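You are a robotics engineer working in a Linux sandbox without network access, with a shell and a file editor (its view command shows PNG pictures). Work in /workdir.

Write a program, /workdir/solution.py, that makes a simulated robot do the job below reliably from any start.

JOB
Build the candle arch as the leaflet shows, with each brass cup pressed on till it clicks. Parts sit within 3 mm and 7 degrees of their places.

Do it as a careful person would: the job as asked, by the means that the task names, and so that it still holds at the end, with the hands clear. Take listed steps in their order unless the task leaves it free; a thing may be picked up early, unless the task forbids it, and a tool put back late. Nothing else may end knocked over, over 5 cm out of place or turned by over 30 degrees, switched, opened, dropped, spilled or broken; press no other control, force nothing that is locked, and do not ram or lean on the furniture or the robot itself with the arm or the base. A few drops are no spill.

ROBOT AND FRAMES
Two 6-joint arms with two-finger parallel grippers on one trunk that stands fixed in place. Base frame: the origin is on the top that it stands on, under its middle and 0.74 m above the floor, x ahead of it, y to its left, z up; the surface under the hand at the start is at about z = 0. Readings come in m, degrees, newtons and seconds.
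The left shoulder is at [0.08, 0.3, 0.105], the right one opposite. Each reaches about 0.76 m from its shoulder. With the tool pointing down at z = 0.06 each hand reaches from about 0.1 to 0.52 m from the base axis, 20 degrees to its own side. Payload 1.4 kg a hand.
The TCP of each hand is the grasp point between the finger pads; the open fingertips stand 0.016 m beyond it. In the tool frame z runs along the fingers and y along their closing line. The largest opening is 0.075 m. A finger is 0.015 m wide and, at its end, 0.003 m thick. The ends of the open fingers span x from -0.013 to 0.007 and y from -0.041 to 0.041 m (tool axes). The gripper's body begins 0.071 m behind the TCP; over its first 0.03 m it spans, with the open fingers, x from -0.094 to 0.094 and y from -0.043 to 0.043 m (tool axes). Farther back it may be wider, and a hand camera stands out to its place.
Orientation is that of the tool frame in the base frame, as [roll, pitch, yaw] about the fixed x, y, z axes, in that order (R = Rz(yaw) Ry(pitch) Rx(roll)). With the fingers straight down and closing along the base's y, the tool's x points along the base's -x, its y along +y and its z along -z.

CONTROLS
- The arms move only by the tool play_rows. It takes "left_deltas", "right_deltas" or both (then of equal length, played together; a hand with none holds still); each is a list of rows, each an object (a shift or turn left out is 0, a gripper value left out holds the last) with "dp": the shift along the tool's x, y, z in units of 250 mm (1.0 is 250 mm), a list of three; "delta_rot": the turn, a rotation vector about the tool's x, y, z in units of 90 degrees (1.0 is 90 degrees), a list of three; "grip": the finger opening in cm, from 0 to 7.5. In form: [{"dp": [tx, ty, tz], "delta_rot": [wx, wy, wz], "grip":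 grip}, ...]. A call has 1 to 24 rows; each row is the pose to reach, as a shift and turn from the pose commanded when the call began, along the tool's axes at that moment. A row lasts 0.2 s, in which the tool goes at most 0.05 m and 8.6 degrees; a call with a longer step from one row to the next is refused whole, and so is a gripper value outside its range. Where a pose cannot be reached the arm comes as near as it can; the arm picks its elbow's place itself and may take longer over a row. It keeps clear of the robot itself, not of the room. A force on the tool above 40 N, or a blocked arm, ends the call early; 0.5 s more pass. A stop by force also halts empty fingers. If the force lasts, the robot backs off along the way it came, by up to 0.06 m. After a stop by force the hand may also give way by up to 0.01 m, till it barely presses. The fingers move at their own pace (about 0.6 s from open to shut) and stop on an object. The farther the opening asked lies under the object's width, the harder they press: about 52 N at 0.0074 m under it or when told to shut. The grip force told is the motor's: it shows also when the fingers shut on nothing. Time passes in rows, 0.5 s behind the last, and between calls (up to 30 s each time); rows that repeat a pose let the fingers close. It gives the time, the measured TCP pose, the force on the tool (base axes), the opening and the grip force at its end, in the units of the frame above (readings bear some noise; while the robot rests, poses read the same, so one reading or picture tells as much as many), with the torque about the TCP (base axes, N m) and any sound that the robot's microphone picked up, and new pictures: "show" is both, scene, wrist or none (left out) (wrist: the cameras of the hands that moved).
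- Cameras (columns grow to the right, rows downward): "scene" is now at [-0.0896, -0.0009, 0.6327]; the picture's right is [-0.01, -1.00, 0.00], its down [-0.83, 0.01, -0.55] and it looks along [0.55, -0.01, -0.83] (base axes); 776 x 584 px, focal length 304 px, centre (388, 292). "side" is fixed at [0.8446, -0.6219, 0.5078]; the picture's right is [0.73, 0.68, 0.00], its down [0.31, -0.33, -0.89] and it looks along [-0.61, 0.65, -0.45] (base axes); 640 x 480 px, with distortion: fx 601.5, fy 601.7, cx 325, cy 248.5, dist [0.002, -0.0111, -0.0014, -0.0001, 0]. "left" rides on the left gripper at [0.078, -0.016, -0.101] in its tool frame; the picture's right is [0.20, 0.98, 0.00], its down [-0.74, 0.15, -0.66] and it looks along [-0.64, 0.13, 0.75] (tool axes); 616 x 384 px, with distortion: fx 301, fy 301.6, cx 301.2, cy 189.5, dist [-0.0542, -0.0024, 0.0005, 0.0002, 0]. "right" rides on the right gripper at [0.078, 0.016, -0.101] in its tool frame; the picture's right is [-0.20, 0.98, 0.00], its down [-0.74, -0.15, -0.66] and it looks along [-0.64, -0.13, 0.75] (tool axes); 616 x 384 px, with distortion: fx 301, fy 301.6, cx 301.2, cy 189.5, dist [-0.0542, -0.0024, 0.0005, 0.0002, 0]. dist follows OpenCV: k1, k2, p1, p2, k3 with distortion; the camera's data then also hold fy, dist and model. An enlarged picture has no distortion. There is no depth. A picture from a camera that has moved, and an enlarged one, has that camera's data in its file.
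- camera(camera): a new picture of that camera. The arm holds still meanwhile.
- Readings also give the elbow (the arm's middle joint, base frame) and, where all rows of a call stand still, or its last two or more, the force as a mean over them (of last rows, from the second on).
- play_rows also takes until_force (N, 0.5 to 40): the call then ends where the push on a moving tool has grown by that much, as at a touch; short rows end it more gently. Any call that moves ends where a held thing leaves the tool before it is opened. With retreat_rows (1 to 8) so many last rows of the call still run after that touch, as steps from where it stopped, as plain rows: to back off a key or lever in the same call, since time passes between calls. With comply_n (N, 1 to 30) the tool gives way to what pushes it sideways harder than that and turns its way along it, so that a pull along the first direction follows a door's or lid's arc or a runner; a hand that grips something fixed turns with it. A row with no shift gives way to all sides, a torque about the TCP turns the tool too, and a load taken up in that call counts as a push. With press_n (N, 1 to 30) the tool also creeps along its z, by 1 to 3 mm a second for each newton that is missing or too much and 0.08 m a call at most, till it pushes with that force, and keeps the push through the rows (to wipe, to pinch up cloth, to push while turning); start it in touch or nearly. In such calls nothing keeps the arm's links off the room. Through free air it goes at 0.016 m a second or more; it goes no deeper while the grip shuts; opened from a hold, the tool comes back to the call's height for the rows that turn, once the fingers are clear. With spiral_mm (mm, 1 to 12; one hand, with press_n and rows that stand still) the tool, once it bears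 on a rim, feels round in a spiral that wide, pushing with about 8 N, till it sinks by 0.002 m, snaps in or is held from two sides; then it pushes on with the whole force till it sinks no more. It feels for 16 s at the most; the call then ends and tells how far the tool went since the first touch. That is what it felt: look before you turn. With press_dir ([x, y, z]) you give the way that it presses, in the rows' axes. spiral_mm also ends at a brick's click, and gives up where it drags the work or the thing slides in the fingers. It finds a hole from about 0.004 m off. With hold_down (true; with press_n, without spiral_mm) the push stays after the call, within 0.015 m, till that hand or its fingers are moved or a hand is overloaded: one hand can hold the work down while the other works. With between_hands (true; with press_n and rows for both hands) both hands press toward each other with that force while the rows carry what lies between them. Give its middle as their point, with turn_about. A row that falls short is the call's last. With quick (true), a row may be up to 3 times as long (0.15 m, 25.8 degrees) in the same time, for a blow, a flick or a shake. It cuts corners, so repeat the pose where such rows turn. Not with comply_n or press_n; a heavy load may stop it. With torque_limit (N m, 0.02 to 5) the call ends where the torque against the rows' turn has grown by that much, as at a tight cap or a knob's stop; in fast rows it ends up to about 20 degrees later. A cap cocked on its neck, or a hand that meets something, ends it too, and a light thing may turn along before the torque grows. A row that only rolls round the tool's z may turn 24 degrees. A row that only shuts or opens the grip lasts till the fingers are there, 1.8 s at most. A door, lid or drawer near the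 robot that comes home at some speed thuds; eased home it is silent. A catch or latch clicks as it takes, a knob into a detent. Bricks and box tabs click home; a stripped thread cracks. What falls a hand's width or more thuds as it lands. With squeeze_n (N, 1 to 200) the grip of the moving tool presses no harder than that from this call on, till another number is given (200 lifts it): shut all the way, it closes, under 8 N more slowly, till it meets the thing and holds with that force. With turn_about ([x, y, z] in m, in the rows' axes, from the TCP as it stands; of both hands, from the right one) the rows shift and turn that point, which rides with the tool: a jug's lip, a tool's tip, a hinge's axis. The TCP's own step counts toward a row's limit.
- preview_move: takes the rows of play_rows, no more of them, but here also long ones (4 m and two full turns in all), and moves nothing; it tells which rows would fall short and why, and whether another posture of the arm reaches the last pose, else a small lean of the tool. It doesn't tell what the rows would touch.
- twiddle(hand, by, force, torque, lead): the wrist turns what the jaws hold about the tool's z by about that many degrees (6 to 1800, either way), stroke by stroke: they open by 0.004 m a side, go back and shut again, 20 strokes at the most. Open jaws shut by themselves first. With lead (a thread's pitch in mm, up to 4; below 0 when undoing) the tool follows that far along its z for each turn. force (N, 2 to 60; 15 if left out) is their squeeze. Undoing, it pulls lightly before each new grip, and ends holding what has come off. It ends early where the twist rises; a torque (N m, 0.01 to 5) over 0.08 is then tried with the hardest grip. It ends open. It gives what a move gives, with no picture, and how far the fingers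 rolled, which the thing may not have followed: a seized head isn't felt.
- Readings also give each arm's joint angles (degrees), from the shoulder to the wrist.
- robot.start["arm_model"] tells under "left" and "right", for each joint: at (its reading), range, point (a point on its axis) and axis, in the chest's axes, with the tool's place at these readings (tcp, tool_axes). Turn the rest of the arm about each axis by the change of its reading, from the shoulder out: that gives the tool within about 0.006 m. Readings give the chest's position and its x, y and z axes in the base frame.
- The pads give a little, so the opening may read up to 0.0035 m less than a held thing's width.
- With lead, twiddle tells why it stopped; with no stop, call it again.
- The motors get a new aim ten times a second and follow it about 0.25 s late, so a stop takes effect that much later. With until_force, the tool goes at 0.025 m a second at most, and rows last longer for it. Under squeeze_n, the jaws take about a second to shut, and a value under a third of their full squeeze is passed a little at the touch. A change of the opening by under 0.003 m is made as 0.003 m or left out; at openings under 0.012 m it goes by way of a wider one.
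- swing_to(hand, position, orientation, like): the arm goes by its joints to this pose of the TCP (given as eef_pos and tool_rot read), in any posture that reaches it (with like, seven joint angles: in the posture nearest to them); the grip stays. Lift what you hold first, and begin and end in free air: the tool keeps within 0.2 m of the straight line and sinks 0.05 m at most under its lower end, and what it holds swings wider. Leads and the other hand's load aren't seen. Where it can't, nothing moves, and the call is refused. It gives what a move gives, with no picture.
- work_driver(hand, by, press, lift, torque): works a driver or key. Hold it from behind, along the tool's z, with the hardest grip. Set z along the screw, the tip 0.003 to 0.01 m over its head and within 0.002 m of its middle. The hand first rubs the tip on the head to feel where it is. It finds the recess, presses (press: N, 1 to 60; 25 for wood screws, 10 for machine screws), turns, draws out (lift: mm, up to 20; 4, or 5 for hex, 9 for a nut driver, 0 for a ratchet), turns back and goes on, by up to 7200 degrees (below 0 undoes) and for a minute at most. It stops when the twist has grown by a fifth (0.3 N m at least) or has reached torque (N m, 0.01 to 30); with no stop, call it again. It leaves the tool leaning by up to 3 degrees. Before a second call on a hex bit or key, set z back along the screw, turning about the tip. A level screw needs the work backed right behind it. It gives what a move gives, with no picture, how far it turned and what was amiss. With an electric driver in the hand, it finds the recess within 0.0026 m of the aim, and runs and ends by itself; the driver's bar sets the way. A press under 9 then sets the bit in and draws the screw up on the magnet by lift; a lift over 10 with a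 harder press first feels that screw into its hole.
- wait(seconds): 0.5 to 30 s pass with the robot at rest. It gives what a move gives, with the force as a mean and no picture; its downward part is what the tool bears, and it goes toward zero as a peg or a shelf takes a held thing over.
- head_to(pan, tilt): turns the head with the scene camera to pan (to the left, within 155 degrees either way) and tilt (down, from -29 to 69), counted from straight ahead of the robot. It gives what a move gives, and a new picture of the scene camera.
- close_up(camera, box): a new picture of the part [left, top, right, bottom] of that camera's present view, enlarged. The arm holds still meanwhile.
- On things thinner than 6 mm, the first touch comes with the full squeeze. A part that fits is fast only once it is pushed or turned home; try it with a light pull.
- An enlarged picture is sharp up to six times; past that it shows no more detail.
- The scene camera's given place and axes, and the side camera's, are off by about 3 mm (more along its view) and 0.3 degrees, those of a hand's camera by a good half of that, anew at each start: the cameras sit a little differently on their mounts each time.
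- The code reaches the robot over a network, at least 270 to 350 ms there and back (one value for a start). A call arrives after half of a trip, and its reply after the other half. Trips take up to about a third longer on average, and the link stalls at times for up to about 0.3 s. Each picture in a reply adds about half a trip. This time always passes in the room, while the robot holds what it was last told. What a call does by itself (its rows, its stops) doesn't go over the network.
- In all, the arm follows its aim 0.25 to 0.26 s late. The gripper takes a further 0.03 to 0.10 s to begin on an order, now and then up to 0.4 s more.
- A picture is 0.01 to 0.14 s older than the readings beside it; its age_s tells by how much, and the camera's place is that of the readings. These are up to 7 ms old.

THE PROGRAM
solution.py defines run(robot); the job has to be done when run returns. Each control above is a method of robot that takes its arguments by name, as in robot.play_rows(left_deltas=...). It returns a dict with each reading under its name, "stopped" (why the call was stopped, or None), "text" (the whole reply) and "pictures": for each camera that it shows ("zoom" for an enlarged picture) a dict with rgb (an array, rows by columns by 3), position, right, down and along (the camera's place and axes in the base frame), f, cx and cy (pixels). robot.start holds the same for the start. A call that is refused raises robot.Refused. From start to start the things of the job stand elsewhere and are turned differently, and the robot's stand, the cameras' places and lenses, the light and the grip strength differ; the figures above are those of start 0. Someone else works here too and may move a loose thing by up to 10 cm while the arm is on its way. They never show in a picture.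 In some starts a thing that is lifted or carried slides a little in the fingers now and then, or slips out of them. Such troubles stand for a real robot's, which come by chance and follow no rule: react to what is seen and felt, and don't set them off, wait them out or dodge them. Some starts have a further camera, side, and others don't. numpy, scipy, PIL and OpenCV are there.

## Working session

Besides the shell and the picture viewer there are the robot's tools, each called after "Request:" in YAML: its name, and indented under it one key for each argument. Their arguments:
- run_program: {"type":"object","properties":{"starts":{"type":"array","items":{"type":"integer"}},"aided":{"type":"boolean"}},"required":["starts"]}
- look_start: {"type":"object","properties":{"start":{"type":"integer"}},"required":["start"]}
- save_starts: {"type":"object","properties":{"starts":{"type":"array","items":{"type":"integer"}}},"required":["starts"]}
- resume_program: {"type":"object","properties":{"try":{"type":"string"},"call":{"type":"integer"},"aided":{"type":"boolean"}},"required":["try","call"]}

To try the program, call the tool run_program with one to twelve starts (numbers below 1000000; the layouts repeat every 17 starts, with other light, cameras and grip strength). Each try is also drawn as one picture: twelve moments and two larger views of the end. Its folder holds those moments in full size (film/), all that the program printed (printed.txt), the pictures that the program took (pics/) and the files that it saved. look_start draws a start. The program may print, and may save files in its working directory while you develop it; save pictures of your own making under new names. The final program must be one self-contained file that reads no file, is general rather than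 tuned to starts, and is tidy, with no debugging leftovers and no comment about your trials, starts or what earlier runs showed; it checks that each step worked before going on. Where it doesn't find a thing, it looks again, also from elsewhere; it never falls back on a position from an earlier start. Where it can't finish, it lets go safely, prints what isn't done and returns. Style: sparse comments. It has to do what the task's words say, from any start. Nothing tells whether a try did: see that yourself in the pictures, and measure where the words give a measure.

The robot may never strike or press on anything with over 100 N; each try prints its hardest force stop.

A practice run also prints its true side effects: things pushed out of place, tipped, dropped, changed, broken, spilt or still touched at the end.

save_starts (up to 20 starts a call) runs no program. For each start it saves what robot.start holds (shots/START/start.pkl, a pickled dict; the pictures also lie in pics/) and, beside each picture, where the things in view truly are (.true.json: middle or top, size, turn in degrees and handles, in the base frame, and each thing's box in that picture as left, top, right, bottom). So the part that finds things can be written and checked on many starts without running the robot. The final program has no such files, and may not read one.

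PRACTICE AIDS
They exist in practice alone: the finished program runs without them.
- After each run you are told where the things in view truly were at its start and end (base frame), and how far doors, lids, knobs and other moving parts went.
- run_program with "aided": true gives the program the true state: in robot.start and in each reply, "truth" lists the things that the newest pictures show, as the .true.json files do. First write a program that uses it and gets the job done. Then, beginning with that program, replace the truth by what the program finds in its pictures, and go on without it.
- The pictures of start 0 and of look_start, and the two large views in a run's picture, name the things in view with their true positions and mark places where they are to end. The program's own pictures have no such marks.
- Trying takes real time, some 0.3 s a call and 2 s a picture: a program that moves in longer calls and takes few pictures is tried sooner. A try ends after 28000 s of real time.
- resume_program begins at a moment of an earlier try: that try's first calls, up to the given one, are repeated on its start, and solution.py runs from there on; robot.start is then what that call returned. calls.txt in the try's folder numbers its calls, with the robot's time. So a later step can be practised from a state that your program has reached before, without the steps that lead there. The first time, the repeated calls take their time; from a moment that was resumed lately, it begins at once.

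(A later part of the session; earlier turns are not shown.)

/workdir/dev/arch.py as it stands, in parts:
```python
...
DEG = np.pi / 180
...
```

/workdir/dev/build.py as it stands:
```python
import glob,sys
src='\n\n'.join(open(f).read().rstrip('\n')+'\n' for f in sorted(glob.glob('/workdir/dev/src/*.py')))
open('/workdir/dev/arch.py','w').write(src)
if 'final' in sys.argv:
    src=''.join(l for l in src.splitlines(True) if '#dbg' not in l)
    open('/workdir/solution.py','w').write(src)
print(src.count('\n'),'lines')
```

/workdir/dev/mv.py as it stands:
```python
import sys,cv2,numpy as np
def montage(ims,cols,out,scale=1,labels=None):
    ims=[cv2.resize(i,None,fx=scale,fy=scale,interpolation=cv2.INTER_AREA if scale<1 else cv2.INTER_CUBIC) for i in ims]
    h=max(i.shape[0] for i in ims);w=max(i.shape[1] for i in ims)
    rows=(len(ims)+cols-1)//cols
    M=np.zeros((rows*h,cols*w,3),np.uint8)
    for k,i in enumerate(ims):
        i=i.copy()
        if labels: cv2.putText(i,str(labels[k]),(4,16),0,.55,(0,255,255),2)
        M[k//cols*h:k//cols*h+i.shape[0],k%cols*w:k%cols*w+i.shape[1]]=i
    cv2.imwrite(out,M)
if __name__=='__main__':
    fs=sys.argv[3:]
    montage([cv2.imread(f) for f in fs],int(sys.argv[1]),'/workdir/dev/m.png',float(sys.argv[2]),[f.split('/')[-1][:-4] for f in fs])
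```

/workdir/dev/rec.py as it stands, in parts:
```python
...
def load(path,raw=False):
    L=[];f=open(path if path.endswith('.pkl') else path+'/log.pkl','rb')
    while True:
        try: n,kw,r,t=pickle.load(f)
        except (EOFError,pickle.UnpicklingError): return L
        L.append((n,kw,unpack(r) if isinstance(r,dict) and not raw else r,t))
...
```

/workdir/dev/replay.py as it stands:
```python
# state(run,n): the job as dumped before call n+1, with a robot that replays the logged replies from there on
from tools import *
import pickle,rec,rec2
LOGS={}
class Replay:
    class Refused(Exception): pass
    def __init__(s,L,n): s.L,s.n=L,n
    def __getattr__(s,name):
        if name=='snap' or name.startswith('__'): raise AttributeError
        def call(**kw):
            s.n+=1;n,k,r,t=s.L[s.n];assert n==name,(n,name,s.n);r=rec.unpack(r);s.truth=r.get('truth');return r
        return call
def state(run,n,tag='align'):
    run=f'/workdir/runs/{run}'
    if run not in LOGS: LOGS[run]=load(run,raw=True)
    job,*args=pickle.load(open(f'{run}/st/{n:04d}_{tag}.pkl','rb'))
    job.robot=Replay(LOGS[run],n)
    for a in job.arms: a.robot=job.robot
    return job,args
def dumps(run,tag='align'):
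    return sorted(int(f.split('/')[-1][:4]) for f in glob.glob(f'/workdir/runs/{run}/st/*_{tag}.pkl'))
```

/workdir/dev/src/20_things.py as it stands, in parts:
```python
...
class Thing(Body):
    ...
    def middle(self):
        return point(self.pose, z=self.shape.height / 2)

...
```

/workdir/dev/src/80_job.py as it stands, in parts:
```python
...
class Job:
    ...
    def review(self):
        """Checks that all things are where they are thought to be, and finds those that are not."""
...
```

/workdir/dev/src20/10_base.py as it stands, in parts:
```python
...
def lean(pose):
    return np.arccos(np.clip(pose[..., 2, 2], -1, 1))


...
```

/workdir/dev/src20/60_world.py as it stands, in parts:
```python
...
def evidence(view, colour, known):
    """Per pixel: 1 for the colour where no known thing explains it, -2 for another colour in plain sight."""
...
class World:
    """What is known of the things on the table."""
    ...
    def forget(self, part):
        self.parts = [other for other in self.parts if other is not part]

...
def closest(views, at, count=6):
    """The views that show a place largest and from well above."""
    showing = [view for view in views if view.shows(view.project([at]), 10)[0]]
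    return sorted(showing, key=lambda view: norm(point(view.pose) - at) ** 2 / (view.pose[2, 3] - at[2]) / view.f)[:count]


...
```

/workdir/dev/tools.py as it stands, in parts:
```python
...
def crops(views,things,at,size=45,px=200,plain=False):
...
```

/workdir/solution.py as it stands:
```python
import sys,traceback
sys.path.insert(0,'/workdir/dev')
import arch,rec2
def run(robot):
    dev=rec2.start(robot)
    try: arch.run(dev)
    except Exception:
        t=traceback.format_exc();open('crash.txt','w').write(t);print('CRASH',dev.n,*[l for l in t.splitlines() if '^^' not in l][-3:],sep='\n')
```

```bash
cd /workdir; awk '{n=substr($1,2)+0; if(n>=88&&n<=175)print}' runs/021_start139/dbg.txt | grep -v "    fit \|review \|fixture" | cut -c1-240 | head -90; cat dev/tools.py
```

```text
c88   above [ 0.4 -0.1 18.5] [ 1.1 -0.5  0.4]
c89   entered [0.9 0.2 8.7] [-0.4 -0.9 -0.7]
c90   down [0.8 0.3 1.5] [-1.6  2.3 -0.4]
c95   near 0.75 [ 0.3  0.8 -0.   0.7 -0.1  0.3] far 0.91 [-0.8  4.2 -1.3  4.4  5.6  1.1]
c95     [fit c95] true-est [-2.  -2.9  3.4] tilt 0 est 7
c95   left [0.9, 0.0] 0.0 [-0.5  3.9 -1.2  4.4  4.9  1.1] foot [-0.5 -0.7]
c95 Trying again, since the heart does not sit right.
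c103    BEST heart [ 237.2 -187.2   32.6] 34 [(0.39, 14.8, 34), (0.37, 13.8, 37), (0.37, 11.8, 36), (0.37, 11.4, 37)] 26
c103    BEST heart [ 236.6 -186.7   31.5] 29 [(0.39, 12.0, 29), (0.35, 8.2, 33), (0.35, 6.2, 31), (0.33, 5.0, 30)] 26
c103    BEST heart [ 324.4 -240.8   29.9] 36 [(0.22, -8.6, 36), (0.18, -21.9, 0), (0.01, -24.6, 103), (0.04, -45.6, 90)] 4
c103    BEST heart [ 326.7 -235.8   34. ] 0 [(0.2, -18.4, 0), (0.11, -33.0, 29), (0.12, -35.5, 109), (0.06, -41.8, 90)] 4
c103 search: missing ['heart'] looks at [[237.0, -187.0, 33.0], [324.0, -241.0, 30.0]]
c111    BEST heart [ 335.3 -246.1   27.3] 109 [(0.09, -21.0, 109), (0.14, -57.6, 0), (0.1, -62.5, 38), (0.05, -90.8, 90)] 4
c111    BEST heart [ 266.8 -290.6   27.7] 112 [(0.09, -10.0, 112), (0.09, -11.2, 26), (0.18, -27.1, 0), (0.02, -54.9, 90)] 4
c111    BEST heart [ 408.6 -190.2   44. ] 14 [(0.56, 44.7, 14), (0.49, 43.2, 21), (0.51, 41.5, 18), (0.55, 41.4, 28)] 25
c111 search: missing [] looks at [[267.0, -291.0, 28.0], [409.0, -190.0, 44.0]]
c119    BEST heart [ 330.2 -244.    32.2] 18 [(0.16, -42.6, 18), (0.05, -68.2, 104), (0.11, -70.8, 0), (0.05, -90.5, 90)] 4
c119    BEST heart [ 348.5 -358.6   14.9] 102 [(0.22, -0.8, 102), (0.27, -1.3, 45), (0.21, -1.4, 96), (0.26, -1.6, 97)] 12
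c119    BEST heart [ 419.6 -189.1   33.2] 18 [(0.68, 37.8, 18)] 1
c119 search: missing [] looks at [[349.0, -359.0, 15.0]]
c123 search: missing [] looks at []
c123 plan heart left 55 cost 4.3 direct
c128   near 0.91 [-0.1 -0.8 -0.5 -0.1 -0.  -0.4] far 0.89 [-1.2 -0.8 -0.9 -0.3  1.1 -0.1]
c128     [fit c128] true-est [-1.9 -1.   0.3] tilt 0 est 0
c128 seize heart [269.8 264.1  33.7] moved [-0.2 -0.  -0.3] share [0.89, 0.9] q [ 11. -13.  34.  74. -30. 101.] open 12.0
c132   gap 10.6 miss [ 0.1  1.  -0.1] force [0.4 0.1 0. ]
c137   near 0.59 [ 0.3  0.2  1.3  0.2  0.9 -0.1] far 0.27 [  2.3  -2.4 -20.3  -2.1 -15.9  -0.2]
c137     [fit c137] true-est [-1.6 -0.4  0.7] tilt 1 est 1
c137 aim heart share [[0.59, 0.38], [0.5, 0.85], [0.5, 0.85]] hold [ 0.3  0.2  1.3  0.2  0.7 -0.1] foot [ 0.8 -1.7] at [ 4.6 -4.6 53.3] q [-44.  13.   5.  47.  19. -39.]
c141 Trying again, since the left hand does not get to its place.
c148 plan heart left 0 cost 0.1 relay
c152   near 0.27 [-1.5  1.5 -0.7  0.7  1.1  0.1] far 0.59 [-8.6  1.  16.   0.7 10.5 -0.1]
c152     [fit c152] true-est [-3.2 -0.2 -0.4] tilt 67 est 17
c154 put down [ 2.4  0.8  1.9  0.4 -0.1 -0. ] [ 150. -160.    0.] 0 [-1.5  0.7  1.7]
c159   near 0.34 [-0.3 -0.5  1.9  0.1 -1.9 -0.8] far 0.35 [  6.1  -3.2  -9.9  10.  -10.1  -5.5]
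c159     [fit c159] true-est [ -4.    2.  -11.1] tilt 71 est 1
c159   left [0.4, 0.15] 0.0 [-0.4 -0.3  0.1  0.8 -0.6 -0.3] foot [0. 0.]
c159     travel left 30 [ 5. 40.] 5.0 7.2
c165    BEST heart [ 149.7 -155.8   21.2] 90 [(0.71, 77.0, 90), (0.72, 59.8, 41), (0.52, 29.5, 21), (0.42, 21.2, 0)] 4
c165 search: missing [] looks at [[150.0, -156.0, 21.0]]
c165    BEST heart [ 151.4 -156.8   14.8] 71 [(0.95, 105.1, 71), (0.7, 76.6, 90), (0.59, 35.6, 20), (0.41, 19.1, 0)] 4
c165 search: missing [] looks at []
c165 plan heart left 153 cost 16.8 direct
c169   near 0.28 [ 0.4  0.   0.   0.   0.1 -0.1] far 0.31 [-11.5  -0.4   0.6   4.   -3.8  -8.8]
c169     [fit c169] 
c169 seize heart [ 420.2 -189.3   33.3] moved [ 0.6 -0.2  0.1] share [0.11, 0.77] q [-49.  41. -27.  38. -25.  57.] open 12.0
c174   gap 18.8 miss [ 1.  -0.4  0.1] force [2.  1.1 6.4]
c174 Trying again, since the fingers missed the heart.
import sys,glob,time;sys.path.insert(0,'/workdir/dev')
import numpy as np,cv2,json
import arch as A
from arch import *
from rec import load
from mv import montage
np.set_printoptions(precision=2,suppress=True,linewidth=190)
K6=np.array([1,1,1,DEG,DEG,DEG])
NAMES={'candle arch foot':FOOT,'short column':SHORT,'medium column':MEDIUM,'tall column':TALL,'wooden heart':HEART,'wooden star':STAR,'arch candle':CANDLE,'brass candle cup':CUP}
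def truths(L):
    T={}
    for n,k,r,t in L:
        if isinstance(r,dict):
            for x in r.get('truth',[]): T[x['name'],tuple(x['centre'])]=x
    return list(T.values())
def overlay(view,things,scale=1):
    d=Drawing(view,things);im=view.rgb[...,::-1].copy()
    if scale!=1: im=cv2.resize(im,None,fx=scale,fy=scale,interpolation=cv2.INTER_CUBIC)
    key={};lab=np.array([key.setdefault((id(p[1]),p[2]),len(key)) for p in d.pieces]+[-1])
    idx=np.full(im.shape[:2],-1,np.int16)
    for k,p in enumerate(d.pieces): cv2.fillConvexPoly(idx,(((p[4]+.5)*scale-.5)*16).astype(np.int32),k,shift=4)
    lab=lab[idx];e=(lab!=np.roll(lab,-1,0))|(lab!=np.roll(lab,-1,1));im[e]=(255,255,0);return im
import copyreg
SHAPES={s.name:s for s in [FOOT,WOOD_TRAY,CANDLE_TRAY,LEAFLET,BASKET,POLE,PLINTH,UPPER_ARM,PALM,FOREARM,WRIST,*KIT]}
SHAPES.update({f'camera{k}':v for k,v in CAMERAS.items()});SHAPES['camera']=CAMERAS[1].__class__('camera','robot',[block(62,0,72,72,-84,-124)])
SHAPES.update({f'finger{k}':v for k,v in FINGERS.items()})
def get_shape(n): return SHAPES[n]
copyreg.pickle(Shape,lambda s:(get_shape,([k for k,v in SHAPES.items() if v is s][0],)))
def crops(views,things,at,size=45,px=200,plain=False):
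    out=[]
    for v in views:
        u=v.project([at])[0];r=size*v.f/norm(point(v.pose)-at);k=px/(2*r)
        M=np.array([[k,0,px/2-k*u[0]],[0,k,px/2-k*u[1]]])
        im=cv2.warpAffine(v.rgb[...,::-1],M,(px,px),flags=cv2.INTER_CUBIC)
        if not plain:
            d=Drawing(v,things);key={};lab=np.array([key.setdefault((id(p[1]),p[2]),len(key)) for p in d.pieces]+[-1]);idx=np.full((px,px),-1,np.int16)
            for j,p in enumerate(d.pieces): cv2.fillConvexPoly(idx,((p[4]*k+M[:,2])*16).clip(-1e6,1e6).astype(np.int32),j,shift=4)
            lab=lab[idx];im[(lab!=np.roll(lab,-1,0))|(lab!=np.roll(lab,-1,1))]=(255,255,0)
        out.append(im)
    return out
```

```bash
cd /workdir/dev; export OMP_NUM_THREADS=1 OPENBLAS_NUM_THREADS=1; python3 build.py; cat > rv.py <<'E'
from replay import *
run=sys.argv[1];print(dumps(run,'review'))
n=int(sys.argv[2]);job,args=state(run,n,'review')
keep=[]
old=A.World.find_parts
def fp(s,views,seats):
    keep.append(list(views));return old(s,views,seats)
A.World.find_parts=fp
A.print=lambda *a:print(*a) if not str(a[0]).startswith(('    fit','review','fixture')) else 0
try: job.review()
except AssertionError as e: print('diverged',e)
rows=[]
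for at in eval(sys.argv[3]):
    at=np.array(at,float);V=closest(keep[-1],at)
    c=crops(V,job.world.things,at,px=220);c+=[c[0]*0]*(6-len(c));rows.append(np.hstack(c))
cv2.imwrite('/tmp/rv.png',np.vstack(rows))
for p in job.world.parts: print(p.shape.name,p.middle.round(),round(lean(p.pose)/DEG))
E
python3 rv.py 021_start139 96 "[(420,-189,33),(237,-187,33),(324,-241,30)]"
```

```text
1679 lines
[97, 159, 177, 220, 290, 346, 409, 474, 517, 524, 529, 537, 547, 556, 565, 574]Traceback (most recent call last):
  File "/workdir/dev/rv.py", line 3, in <module>
    n=int(sys.argv[2]);job,args=state(run,n,'review')
                                ~~~~~^^^^^^^^^^^^^^^^
  File "/workdir/dev/replay.py", line 16, in state
    job,*args=pickle.load(open(f'{run}/st/{n:04d}_{tag}.pkl','rb'))
                          ~~~~^^^^^^^^^^^^^^^^^^^^^^^^^^^^^^^^^^^^
FileNotFoundError: [Errno 2] No such file or directory: '/workdir/runs/021_start139/st/0096_review.pkl'
```

```bash
cd /workdir/dev; export OMP_NUM_THREADS=1 OPENBLAS_NUM_THREADS=1; python3 rv.py 021_start139 97 "[(420,-189,33),(237,-187,33),(324,-241,30)]"
```

```text
[97, 159, 177, 220, 290, 346, 409, 474, 517, 524, 529, 537, 547, 556, 565, 574]
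   BEST heart [ 232.7 -184.5   42. ] 37 [(np.float64(0.39), np.float64(15.8), 37), (np.float64(0.37), np.float64(12.2), 35), (np.float64(0.38), np.float64(11.5), 57), (np.float64(0.36), np.float64(9.0), 37)] 25
   BEST heart [ 236.1 -188.7   30.8] 31 [(np.float64(0.36), np.float64(8.4), 31), (np.float64(0.35), np.float64(8.1), 28), (np.float64(0.35), np.float64(7.7), 20), (np.float64(0.34), np.float64(7.1), 30)] 26
   BEST heart [ 326.7 -229.4   27.1] 26 [(np.float64(0.14), np.float64(-7.4), 26), (np.float64(0.21), np.float64(-17.3), 0), (np.float64(0.1), np.float64(-38.2), 46), (np.float64(0.11), np.float64(-43.9), 90)] 4
   BEST heart [ 326.7 -235.9   34. ] 0 [(np.float64(0.2), np.float64(-17.3), 0), (np.float64(0.13), np.float64(-17.4), 27), (np.float64(0.16), np.float64(-30.5), 90), (np.float64(0.12), np.float64(-34.2), 108)] 4
search: missing ['heart'] looks at [[233.0, -184.0, 42.0], [327.0, -229.0, 27.0]]
   BEST heart [ 334.8 -247.5   27.6] 110 [(np.float64(0.09), np.float64(-22.6), 110), (np.float64(0.14), np.float64(-42.2), 39), (np.float64(0.13), np.float64(-60.1), 0), (np.float64(0.07), np.float64(-88.9), 90)] 4
   BEST heart [ 269.4 -289.2   26.8] 110 [(np.float64(0.1), np.float64(-9.0), 110), (np.float64(0.11), np.float64(-24.2), 25), (np.float64(0.16), np.float64(-31.0), 0), (np.float64(0.03), np.float64(-56.3), 90)] 4
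   BEST heart [ 411.7 -186.5   39.2] 24 [(np.float64(0.65), np.float64(58.3), 24), (np.float64(0.53), np.float64(51.1), 14), (np.float64(0.58), np.float64(46.8), 12), (np.float64(0.5), np.float64(43.8), 28)] 22
search: missing [] looks at [[269.0, -289.0, 27.0], [412.0, -186.0, 39.0]]
   BEST heart [ 308.3 -249.6   19.8] 117 [(np.float64(0.07), np.float64(-28.5), 117), (np.float64(0.1), np.float64(-38.8), 35), (np.float64(0.11), np.float64(-72.5), 0), (np.float64(0.05), np.float64(-115.4), 90)] 4
   BEST heart [ 352.4 -352.1   27.8] 108 [(np.float64(0.23), np.float64(-6.5), 108), (np.float64(0.25), np.float64(-10.3), 48)] 2
   BEST heart [ 420.7 -189.9   34.5] 32 [(np.float64(0.72), np.float64(37.3), 32)] 1
search: missing [] looks at [[352.0, -352.0, 28.0]]
search: missing [] looks at []
heart [270. 264.  34.] 0
tall column [338. 344.  60.] 0
candle [ 410. -190.   50.] 0
candle [ 410. -238.   50.] 0
candle [ 410. -286.   50.] 0
candle [ 410. -334.   50.] 0
candle [ 410. -382.   50.] 0
cup [ 236. -192.   21.] 1
cup [ 359. -362.   22.] 1
cup [ 142. -241.   14.] 1
cup [ 213. -358.   14.] 1
medium column [247. 214.  39.] 0
short column [385. 346.  35.] 0
medium column [421. 445.  47.] 0
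cup [ 312. -153.   17.] 28
short column [311. 447.  35.] 1
star [295.  46.  43.] 1
heart [ 421. -190.   34.] 32
```

View /tmp/rv.png

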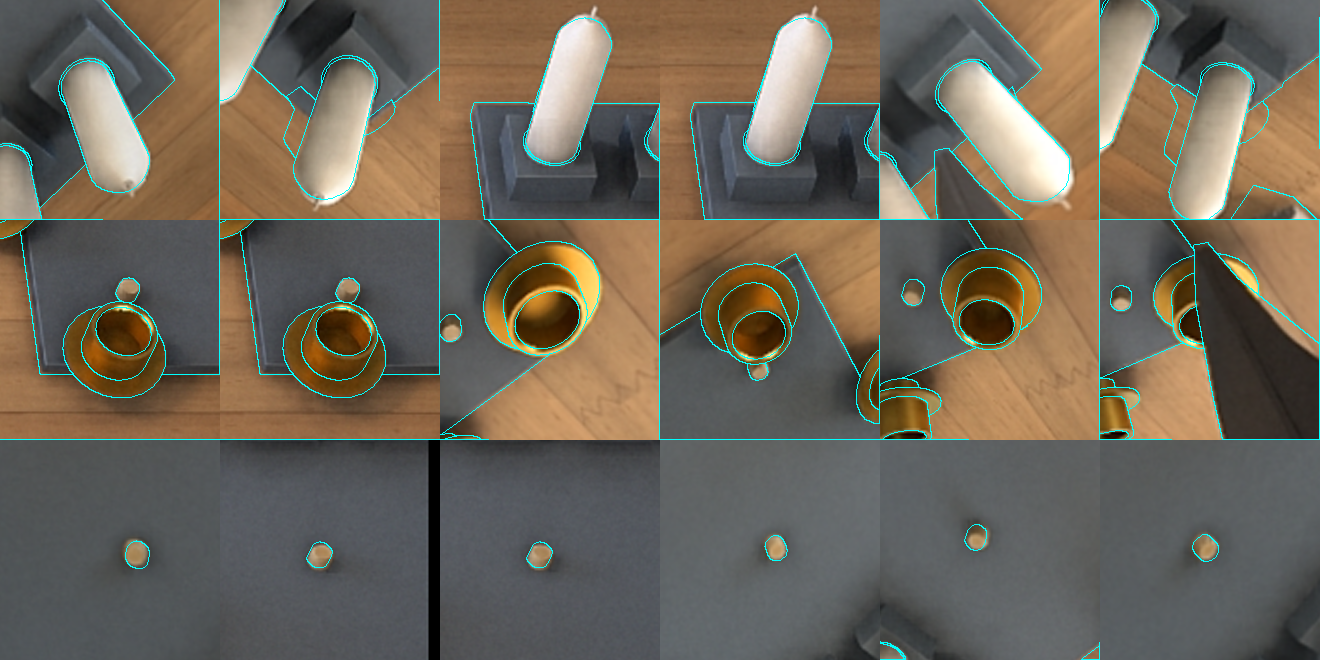

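```bash
cd /workdir/dev; export OMP_NUM_THREADS=1 OPENBLAS_NUM_THREADS=1; cat >> rv.py <<'E'
h=[p for p in job.world.parts if p.shape is HEART and not p.parent]
for p in h: job.world.forget(p)
V=keep[-1];ims=[]
for v in V[:12]:
    e=evidence(v,'white',job.world.things)[1:-1,1:-1]
    im=v.rgb[...,::-1].copy()//2;im[...,2]=np.where(e>0,128+127*e,im[...,2]);im[...,0]=np.where(e<-.5,160,im[...,0])
    ims.append(cv2.resize(im,(480,330)))
ims+=[ims[0]*0]*(12-len(ims))
cv2.imwrite('/tmp/ev.png',np.vstack([np.hstack(ims[k:k+4]) for k in(0,4,8)]))
E
python3 rv.py 021_start139 97 "[(420,-189,33)]" >/dev/null
```

```text
(no output)
```

View /tmp/ev.png

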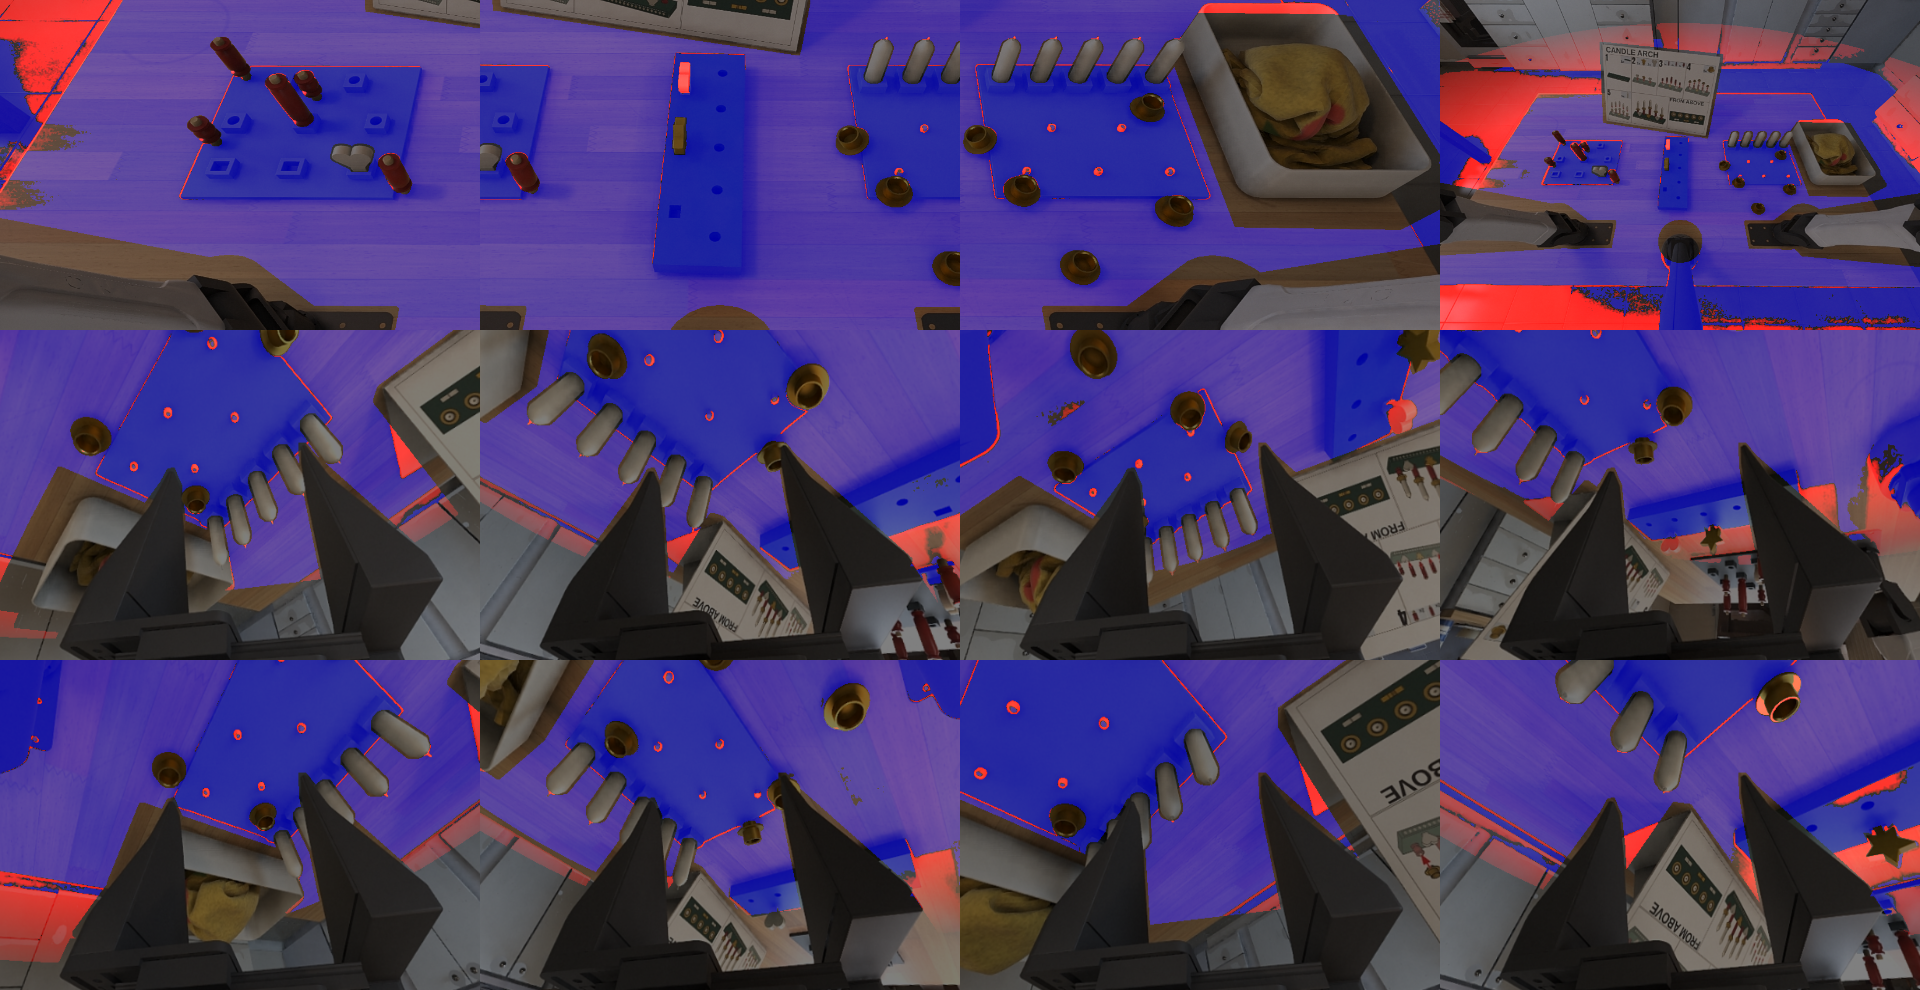

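```bash
cd /workdir; awk '{n=substr($1,2)+0; if(n>=355&&n<=413)print}' runs/021_start150/dbg.txt | grep -v "    fit \|fixture" | cut -c1-240 | head -70; awk '{n=substr($1,2)+0; if(n>=205&&n<=256)print}' runs/021_start150/dbg.txt | grep -v "    fit \|fixture\|review" | cut -c1-240
```

```text
c355   near 0.64 [ 0.6  1.2  0.9  2.1 -0.5  0. ] far 0.68 [ 1.2  2.4  0.   2.6 -0.6  0. ]
c355     [fit c355] 
c355   left [0.68, 0.68] 0.0 [ 0.5  1.   0.9  1.8 -0.5  0. ] foot [ 0.1 -0. ]
c361     [fit c361] 
c361 seize cup [187.1 164.7  72.3] moved [ 0.9 -0.  -0.2] share [0.56, 0.66] q [-47. -29.  35.  67.  -1.  -8.] open 12.0
c365   gap 24.3 miss [ 0.3 -0.4 -0. ] force [-0.8  1.2  0. ]
c366   press 12 [ 0.2  0.4 -1.3] [-0.3  0.5 12.8]
c367   !! snap None
c367   press 18 [-0.   0.1 -2.4] [ 0.1  0.6 15.6]
c371 plan cup left 23 cost 0.8 direct
c374   near 0.6 [ 0.4 -0.1 -0.2  0.1  0.1  0. ] far 0.66 [ 0.6  0.2 -0.7  1.7  0.   0. ]
c374     [fit c374] true-est [-1.6  0.5  1. ] tilt 0 est 1
c374 seize cup [ 243.9 -183.1   21. ] moved [ 0.8 -0.6 -0.7] share [0.62, 0.69] q [-69.  37. -23.  50.  -3.   3.] open 12.0
c379   gap 34.1 miss [-0.4  0.6 -1.1] force [-1.7  3.   0.1]
c379 Trying again, since the fingers missed the cup.
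c388 review candle [ 411. -191.   50.] [(0.77, 50), (0.74, 50)]
c388 review candle [ 411. -239.   50.] [(0.79, 50), (0.74, 50)]
c388 review candle [ 411. -287.   50.] [(0.72, 50)]
c388 review candle [ 411. -335.   50.] [(0.74, 50)]
c388 review candle [ 411. -383.   50.] [(0.69, 50)]
c388 review cup [ 335. -245.   22.] [(0.65, 109), (0.66, 109)]
c388 review cup [ 237. -281.   22.] [(0.71, 116)]
c388 review cup [ 244. -370.   22.] [(0.68, 116)]
c388 review star [299. 102.  43.] [(0.83, 64)]
c388 review heart [210. 116.  38.] [(0.85, 68)]
c388 review heart [388.  87.  38.] [(0.75, 62)]
c388 review short column [187. 164.  39.] [(0.63, 23), (0.58, 22)]
c388 review short column [423. 126.  39.] [(0.81, 61)]
c388 review medium column [246. 154.  51.] [(0.88, 86), (0.86, 88)]
c388 review medium column [364. 136.  51.] [(0.81, 80)]
c388 review tall column [305. 145.  64.] [(0.84, 91), (0.85, 79)]
c388 review cup [187. 164.  72.] [(0.69, 123), (0.69, 123)]
c388    BEST cup [ 244.8 -182.8   21.3] 2 [(0.7, 103.8, 2), (0.63, 70.6, 179), (0.41, 22.5, 41), (0.38, 18.6, 48)] 6
c388 search: missing [] looks at [[245.0, -183.0, 21.0]]
c392    BEST cup [ 244.3 -182.4   22.4] 2 [(0.74, 199.0, 2), (0.54, 89.4, 180), (0.37, 27.2, 47), (0.53, 18.7, 26)] 6
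c392 search: missing [] looks at []
c392 plan cup left 23 cost 1.1 direct
c398   near 0.56 [ 0.5  0.2 -0.1 -0.3 -0.6  0. ] far 0.57 [ 1.2 -0.2 -1.8 -0.6  0.5  0. ]
c398     [fit c398] true-est [ 0.6  0.8 -0.4] tilt 0 est 2
c398 seize cup [ 244.4 -182.1   22.4] moved [ 0.1  0.3 -0. ] share [0.54, 0.5] q [-73.  42. -32.  61.  13. -43.] open 12.0
c403   gap 24.4 miss [-0.1  0.6 -0.5] force [-2.4  2.1  0. ]
c407   near 0.54 [ 0.8  0.4 -1.   0.3 -0.4  0. ] far 0.52 [ 1.1  0.5 -1.2  0.2 -0.1  0. ]
c407     [fit c407] true-est [-0.1  0.2  0.2] tilt 3 est 1
c407 aim cup share [[0.51, 0.64], [0.68, 0.87], [0.67, 0.7]] hold [ 1.1  0.3 -1.2  0.3 -0.4  0. ] foot [ 0.4 -0.2] at [ 3.1 -1.1 41.4] q [-25.  15.  -3.  55.  -1.  -5.]
c410   near 0.64 [-0.2  0.2 -0.1  0.1  1.1  0. ] far 0.64 [-0.2  0.2 -0.1  0.1  1.2  0. ]
c410     [fit c410] true-est [-0.7  0.3  0. ] tilt 3 est 1
c410 aim cup share [[0.62, 0.63], [0.87, 0.88], [0.81, 0.7]] hold [ 0.   0.1 -0.2  0.2  0.9  0. ] foot [0.1 0.2] at [ 0.4 -0.7 14.6] q [-25.  15.   3.  49.  -1.  -5.]
c413   above [ 0.3 -0.6  8.1] [ 0.8 -1.2  0.5]
c207   near 0.83 [ 0.2 -0.  -0.4  0.1  0.3  0. ] far 0.81 [ 0.3  0.1 -0.6  0.3  0.2  0. ]
c207     [fit c207] true-est [-0.6 -0.3  0.5] tilt 0 est 0
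c207   left [0.76, 0.87] 0.81 [ 0.4 -0.  -0.5  0.2  0.4  0. ] foot [0.4 0.2]
c207   lengths [41, 90, 41]
c207 plan medium column left 77 cost 18.9 relay
c210   near 0.81 [ 0.5  0.8  0.5  0.  -0.6 -0. ] far 0.81 [ 0.4  0.8  0.7 -0.2 -0.5 -0. ]
c210     [fit c210] true-est [-2.2  0.3  0.1] tilt 90 est 90
c210 seize medium column [487.2 437.2  10.9] moved [0.1 0.7 0.5] share [0.77, 0.84] q [ 21.  23.  -2.  47. -11.  21.] open 12.0
c216   gap 20.5 miss [ 1.3 -0.5  0.9] force [2.3 0.1 1.2]
c218   !! thud stopped in row 7 (left hand): the held thing left the tool; the commanded pose is now the measured one
c218 Trying again, since the medium column left the fingers.
c226    BEST medium column [447.2 275.6  34.7] 115 [(0.59, 53.4, 115), (0.45, 43.8, 45), (0.43, 41.2, 135), (0.53, 40.1, 64)] 29
c226 search: missing [] looks at [[447.0, 276.0, 35.0]]
c231    BEST medium column [466.7 283.4  16. ] 99 [(0.89, 160.4, 99), (0.51, 74.2, 111), (0.5, 72.7, 109), (0.5, 72.5, 110)] 27
c231 search: missing [] looks at []
c231 plan medium column left 79 cost 18.7 relay
c234   near 0.88 [ 0.2  0.   0.2 -0.1 -0.3  0. ] far 0.89 [ 0.1  0.   0.2 -0.1 -0.3  0. ]
c234     [fit c234] true-est [ 0.3  0.9 -0. ] tilt 99 est 99
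c234 seize medium column [466.8 283.2  16. ] moved [ 0.1 -0.1  0. ] share [0.83, 0.92] q [ 1. 15.  7. 46. -9. 16.] open 12.0
c238   gap 20.5 miss [-0.2  0.   0. ] force [-1.2 -0.6  0.4]
c242   near 0.75 [ 0.1  0.1 -0.4  0.3  0.2  0. ] far 0.75 [ 0.1  0.1 -0.4  0.3  0.3  0. ]
c242     [fit c242] true-est [ 1.7  2.3 -0.5] tilt 90 est 90
c244 put down [-0.4  0.8 -0.   0.3 -0.2 -0.3] [222.  28.  11.] 90 [-0.3 -2.1  2.8]
c249   near 0.78 [ 0.1  0.5 -0.  -0.2 -0.1 -0.2] far 0.78 [-0.2  0.8  0.3 -0.5  0.3 -0.2]
c249     [fit c249] true-est [ 1.1  2.1 -0.6] tilt 90 est 90
c249   left [0.78, 0.0] 0.68 [-0.   0.1  0.3 -0.3 -0.1 -0.3] foot [-0.9 -0.1]
c249 plan medium column right 59 cost 3.2 direct
c255   near 0.78 [-0.6  0.2  0.6 -0.1 -0.5 -0.1] far 0.79 [-0.7  0.1  0.8  0.9 -1.  -0. ]
c255     [fit c255] true-est [ 0.8  1.3 -0.8] tilt 90 est 90
c255 seize medium column [249.6   0.2  11.8] moved [-0.3  0.1  0.2] share [0.69, 0.83] q [24. 35.  3. 73. 43. 65.] open 12.0
```

View /workdir/runs/021_start150/fit_c374.jpg

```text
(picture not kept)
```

```bash
cd /workdir/dev; export OMP_NUM_THREADS=1 OPENBLAS_NUM_THREADS=1; python3 - <<'E'
from tools import *
L=load('../runs/021_start150',raw=True)
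for n in range(375,383):
    name,k,r,t=L[n];print(n,name,{a:(len(b),b[-1]['grip']) if isinstance(b,list) else b for a,b in k.items()},r['time'],r['left_finger_gap'],r['left_grip_force'],r['left_eef_pos'],r['left_wrist_force'],r['stopped'],[ (x['centre'],x['tilt']) for x in r['truth'] if 'cup' in x['name']])
E
```

```text
375 play_rows {'left_deltas': (1, np.float64(3.8))} 815.4 0.0384 0.2 [0.2309, -0.1686, 0.0732] [-2.0, 2.9, -0.7] None [([0.242, -0.181, 0.022], 0), ([0.236, -0.28, 0.022], 0)]
376 play_rows {'left_deltas': (6, np.float64(3.8)), 'until_force': 16} 817.7 0.0384 0.4 [0.2354, -0.1791, 0.0449] [1.4, -3.0, -0.1] None [([0.242, -0.181, 0.022], 0), ([0.236, -0.28, 0.022], 0)]
377 play_rows {'left_deltas': (1, np.float64(3.8))} 819.0 0.0384 0.0 [0.2368, -0.1813, 0.0449] [-0.9, 2.5, 0.3] None [([0.243, -0.181, 0.022], 0), ([0.236, -0.28, 0.022], 0)]
378 play_rows {'left_deltas': (1, np.float64(3.8))} 820.5 0.0384 0.0 [0.2354, -0.1813, 0.0416] [-0.8, 3.3, -0.3] None [([0.24, -0.181, 0.023], 14), ([0.236, -0.28, 0.022], 0)]
379 play_rows {'left_deltas': (2, 0.0)} 822.1 0.0341 49.5 [0.235, -0.1818, 0.0419] [-1.7, 3.0, 0.1] None [([0.24, -0.181, 0.023], 15), ([0.236, -0.28, 0.022], 0)]
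380 wait {'seconds': 1.5} 824.7 0.0341 50.2 [0.2351, -0.1817, 0.0418] [-0.5, 1.9, -0.2] None [([0.24, -0.181, 0.023], 15), ([0.236, -0.28, 0.022], 0)]
381 play_rows {'left_deltas': (2, 4.61)} 826.4 0.0461 0.1 [0.2347, -0.1806, 0.0402] [0.8, -1.1, 1.0] None [([0.243, -0.181, 0.022], 0), ([0.236, -0.28, 0.022], 0)]
382 play_rows {'left_deltas': (4, 4.61)} 828.2 0.0461 0.0 [0.2351, -0.181, 0.0808] [-0.7, 1.9, -0.1] None [([0.243, -0.181, 0.022], 0), ([0.236, -0.28, 0.022], 0)]
```

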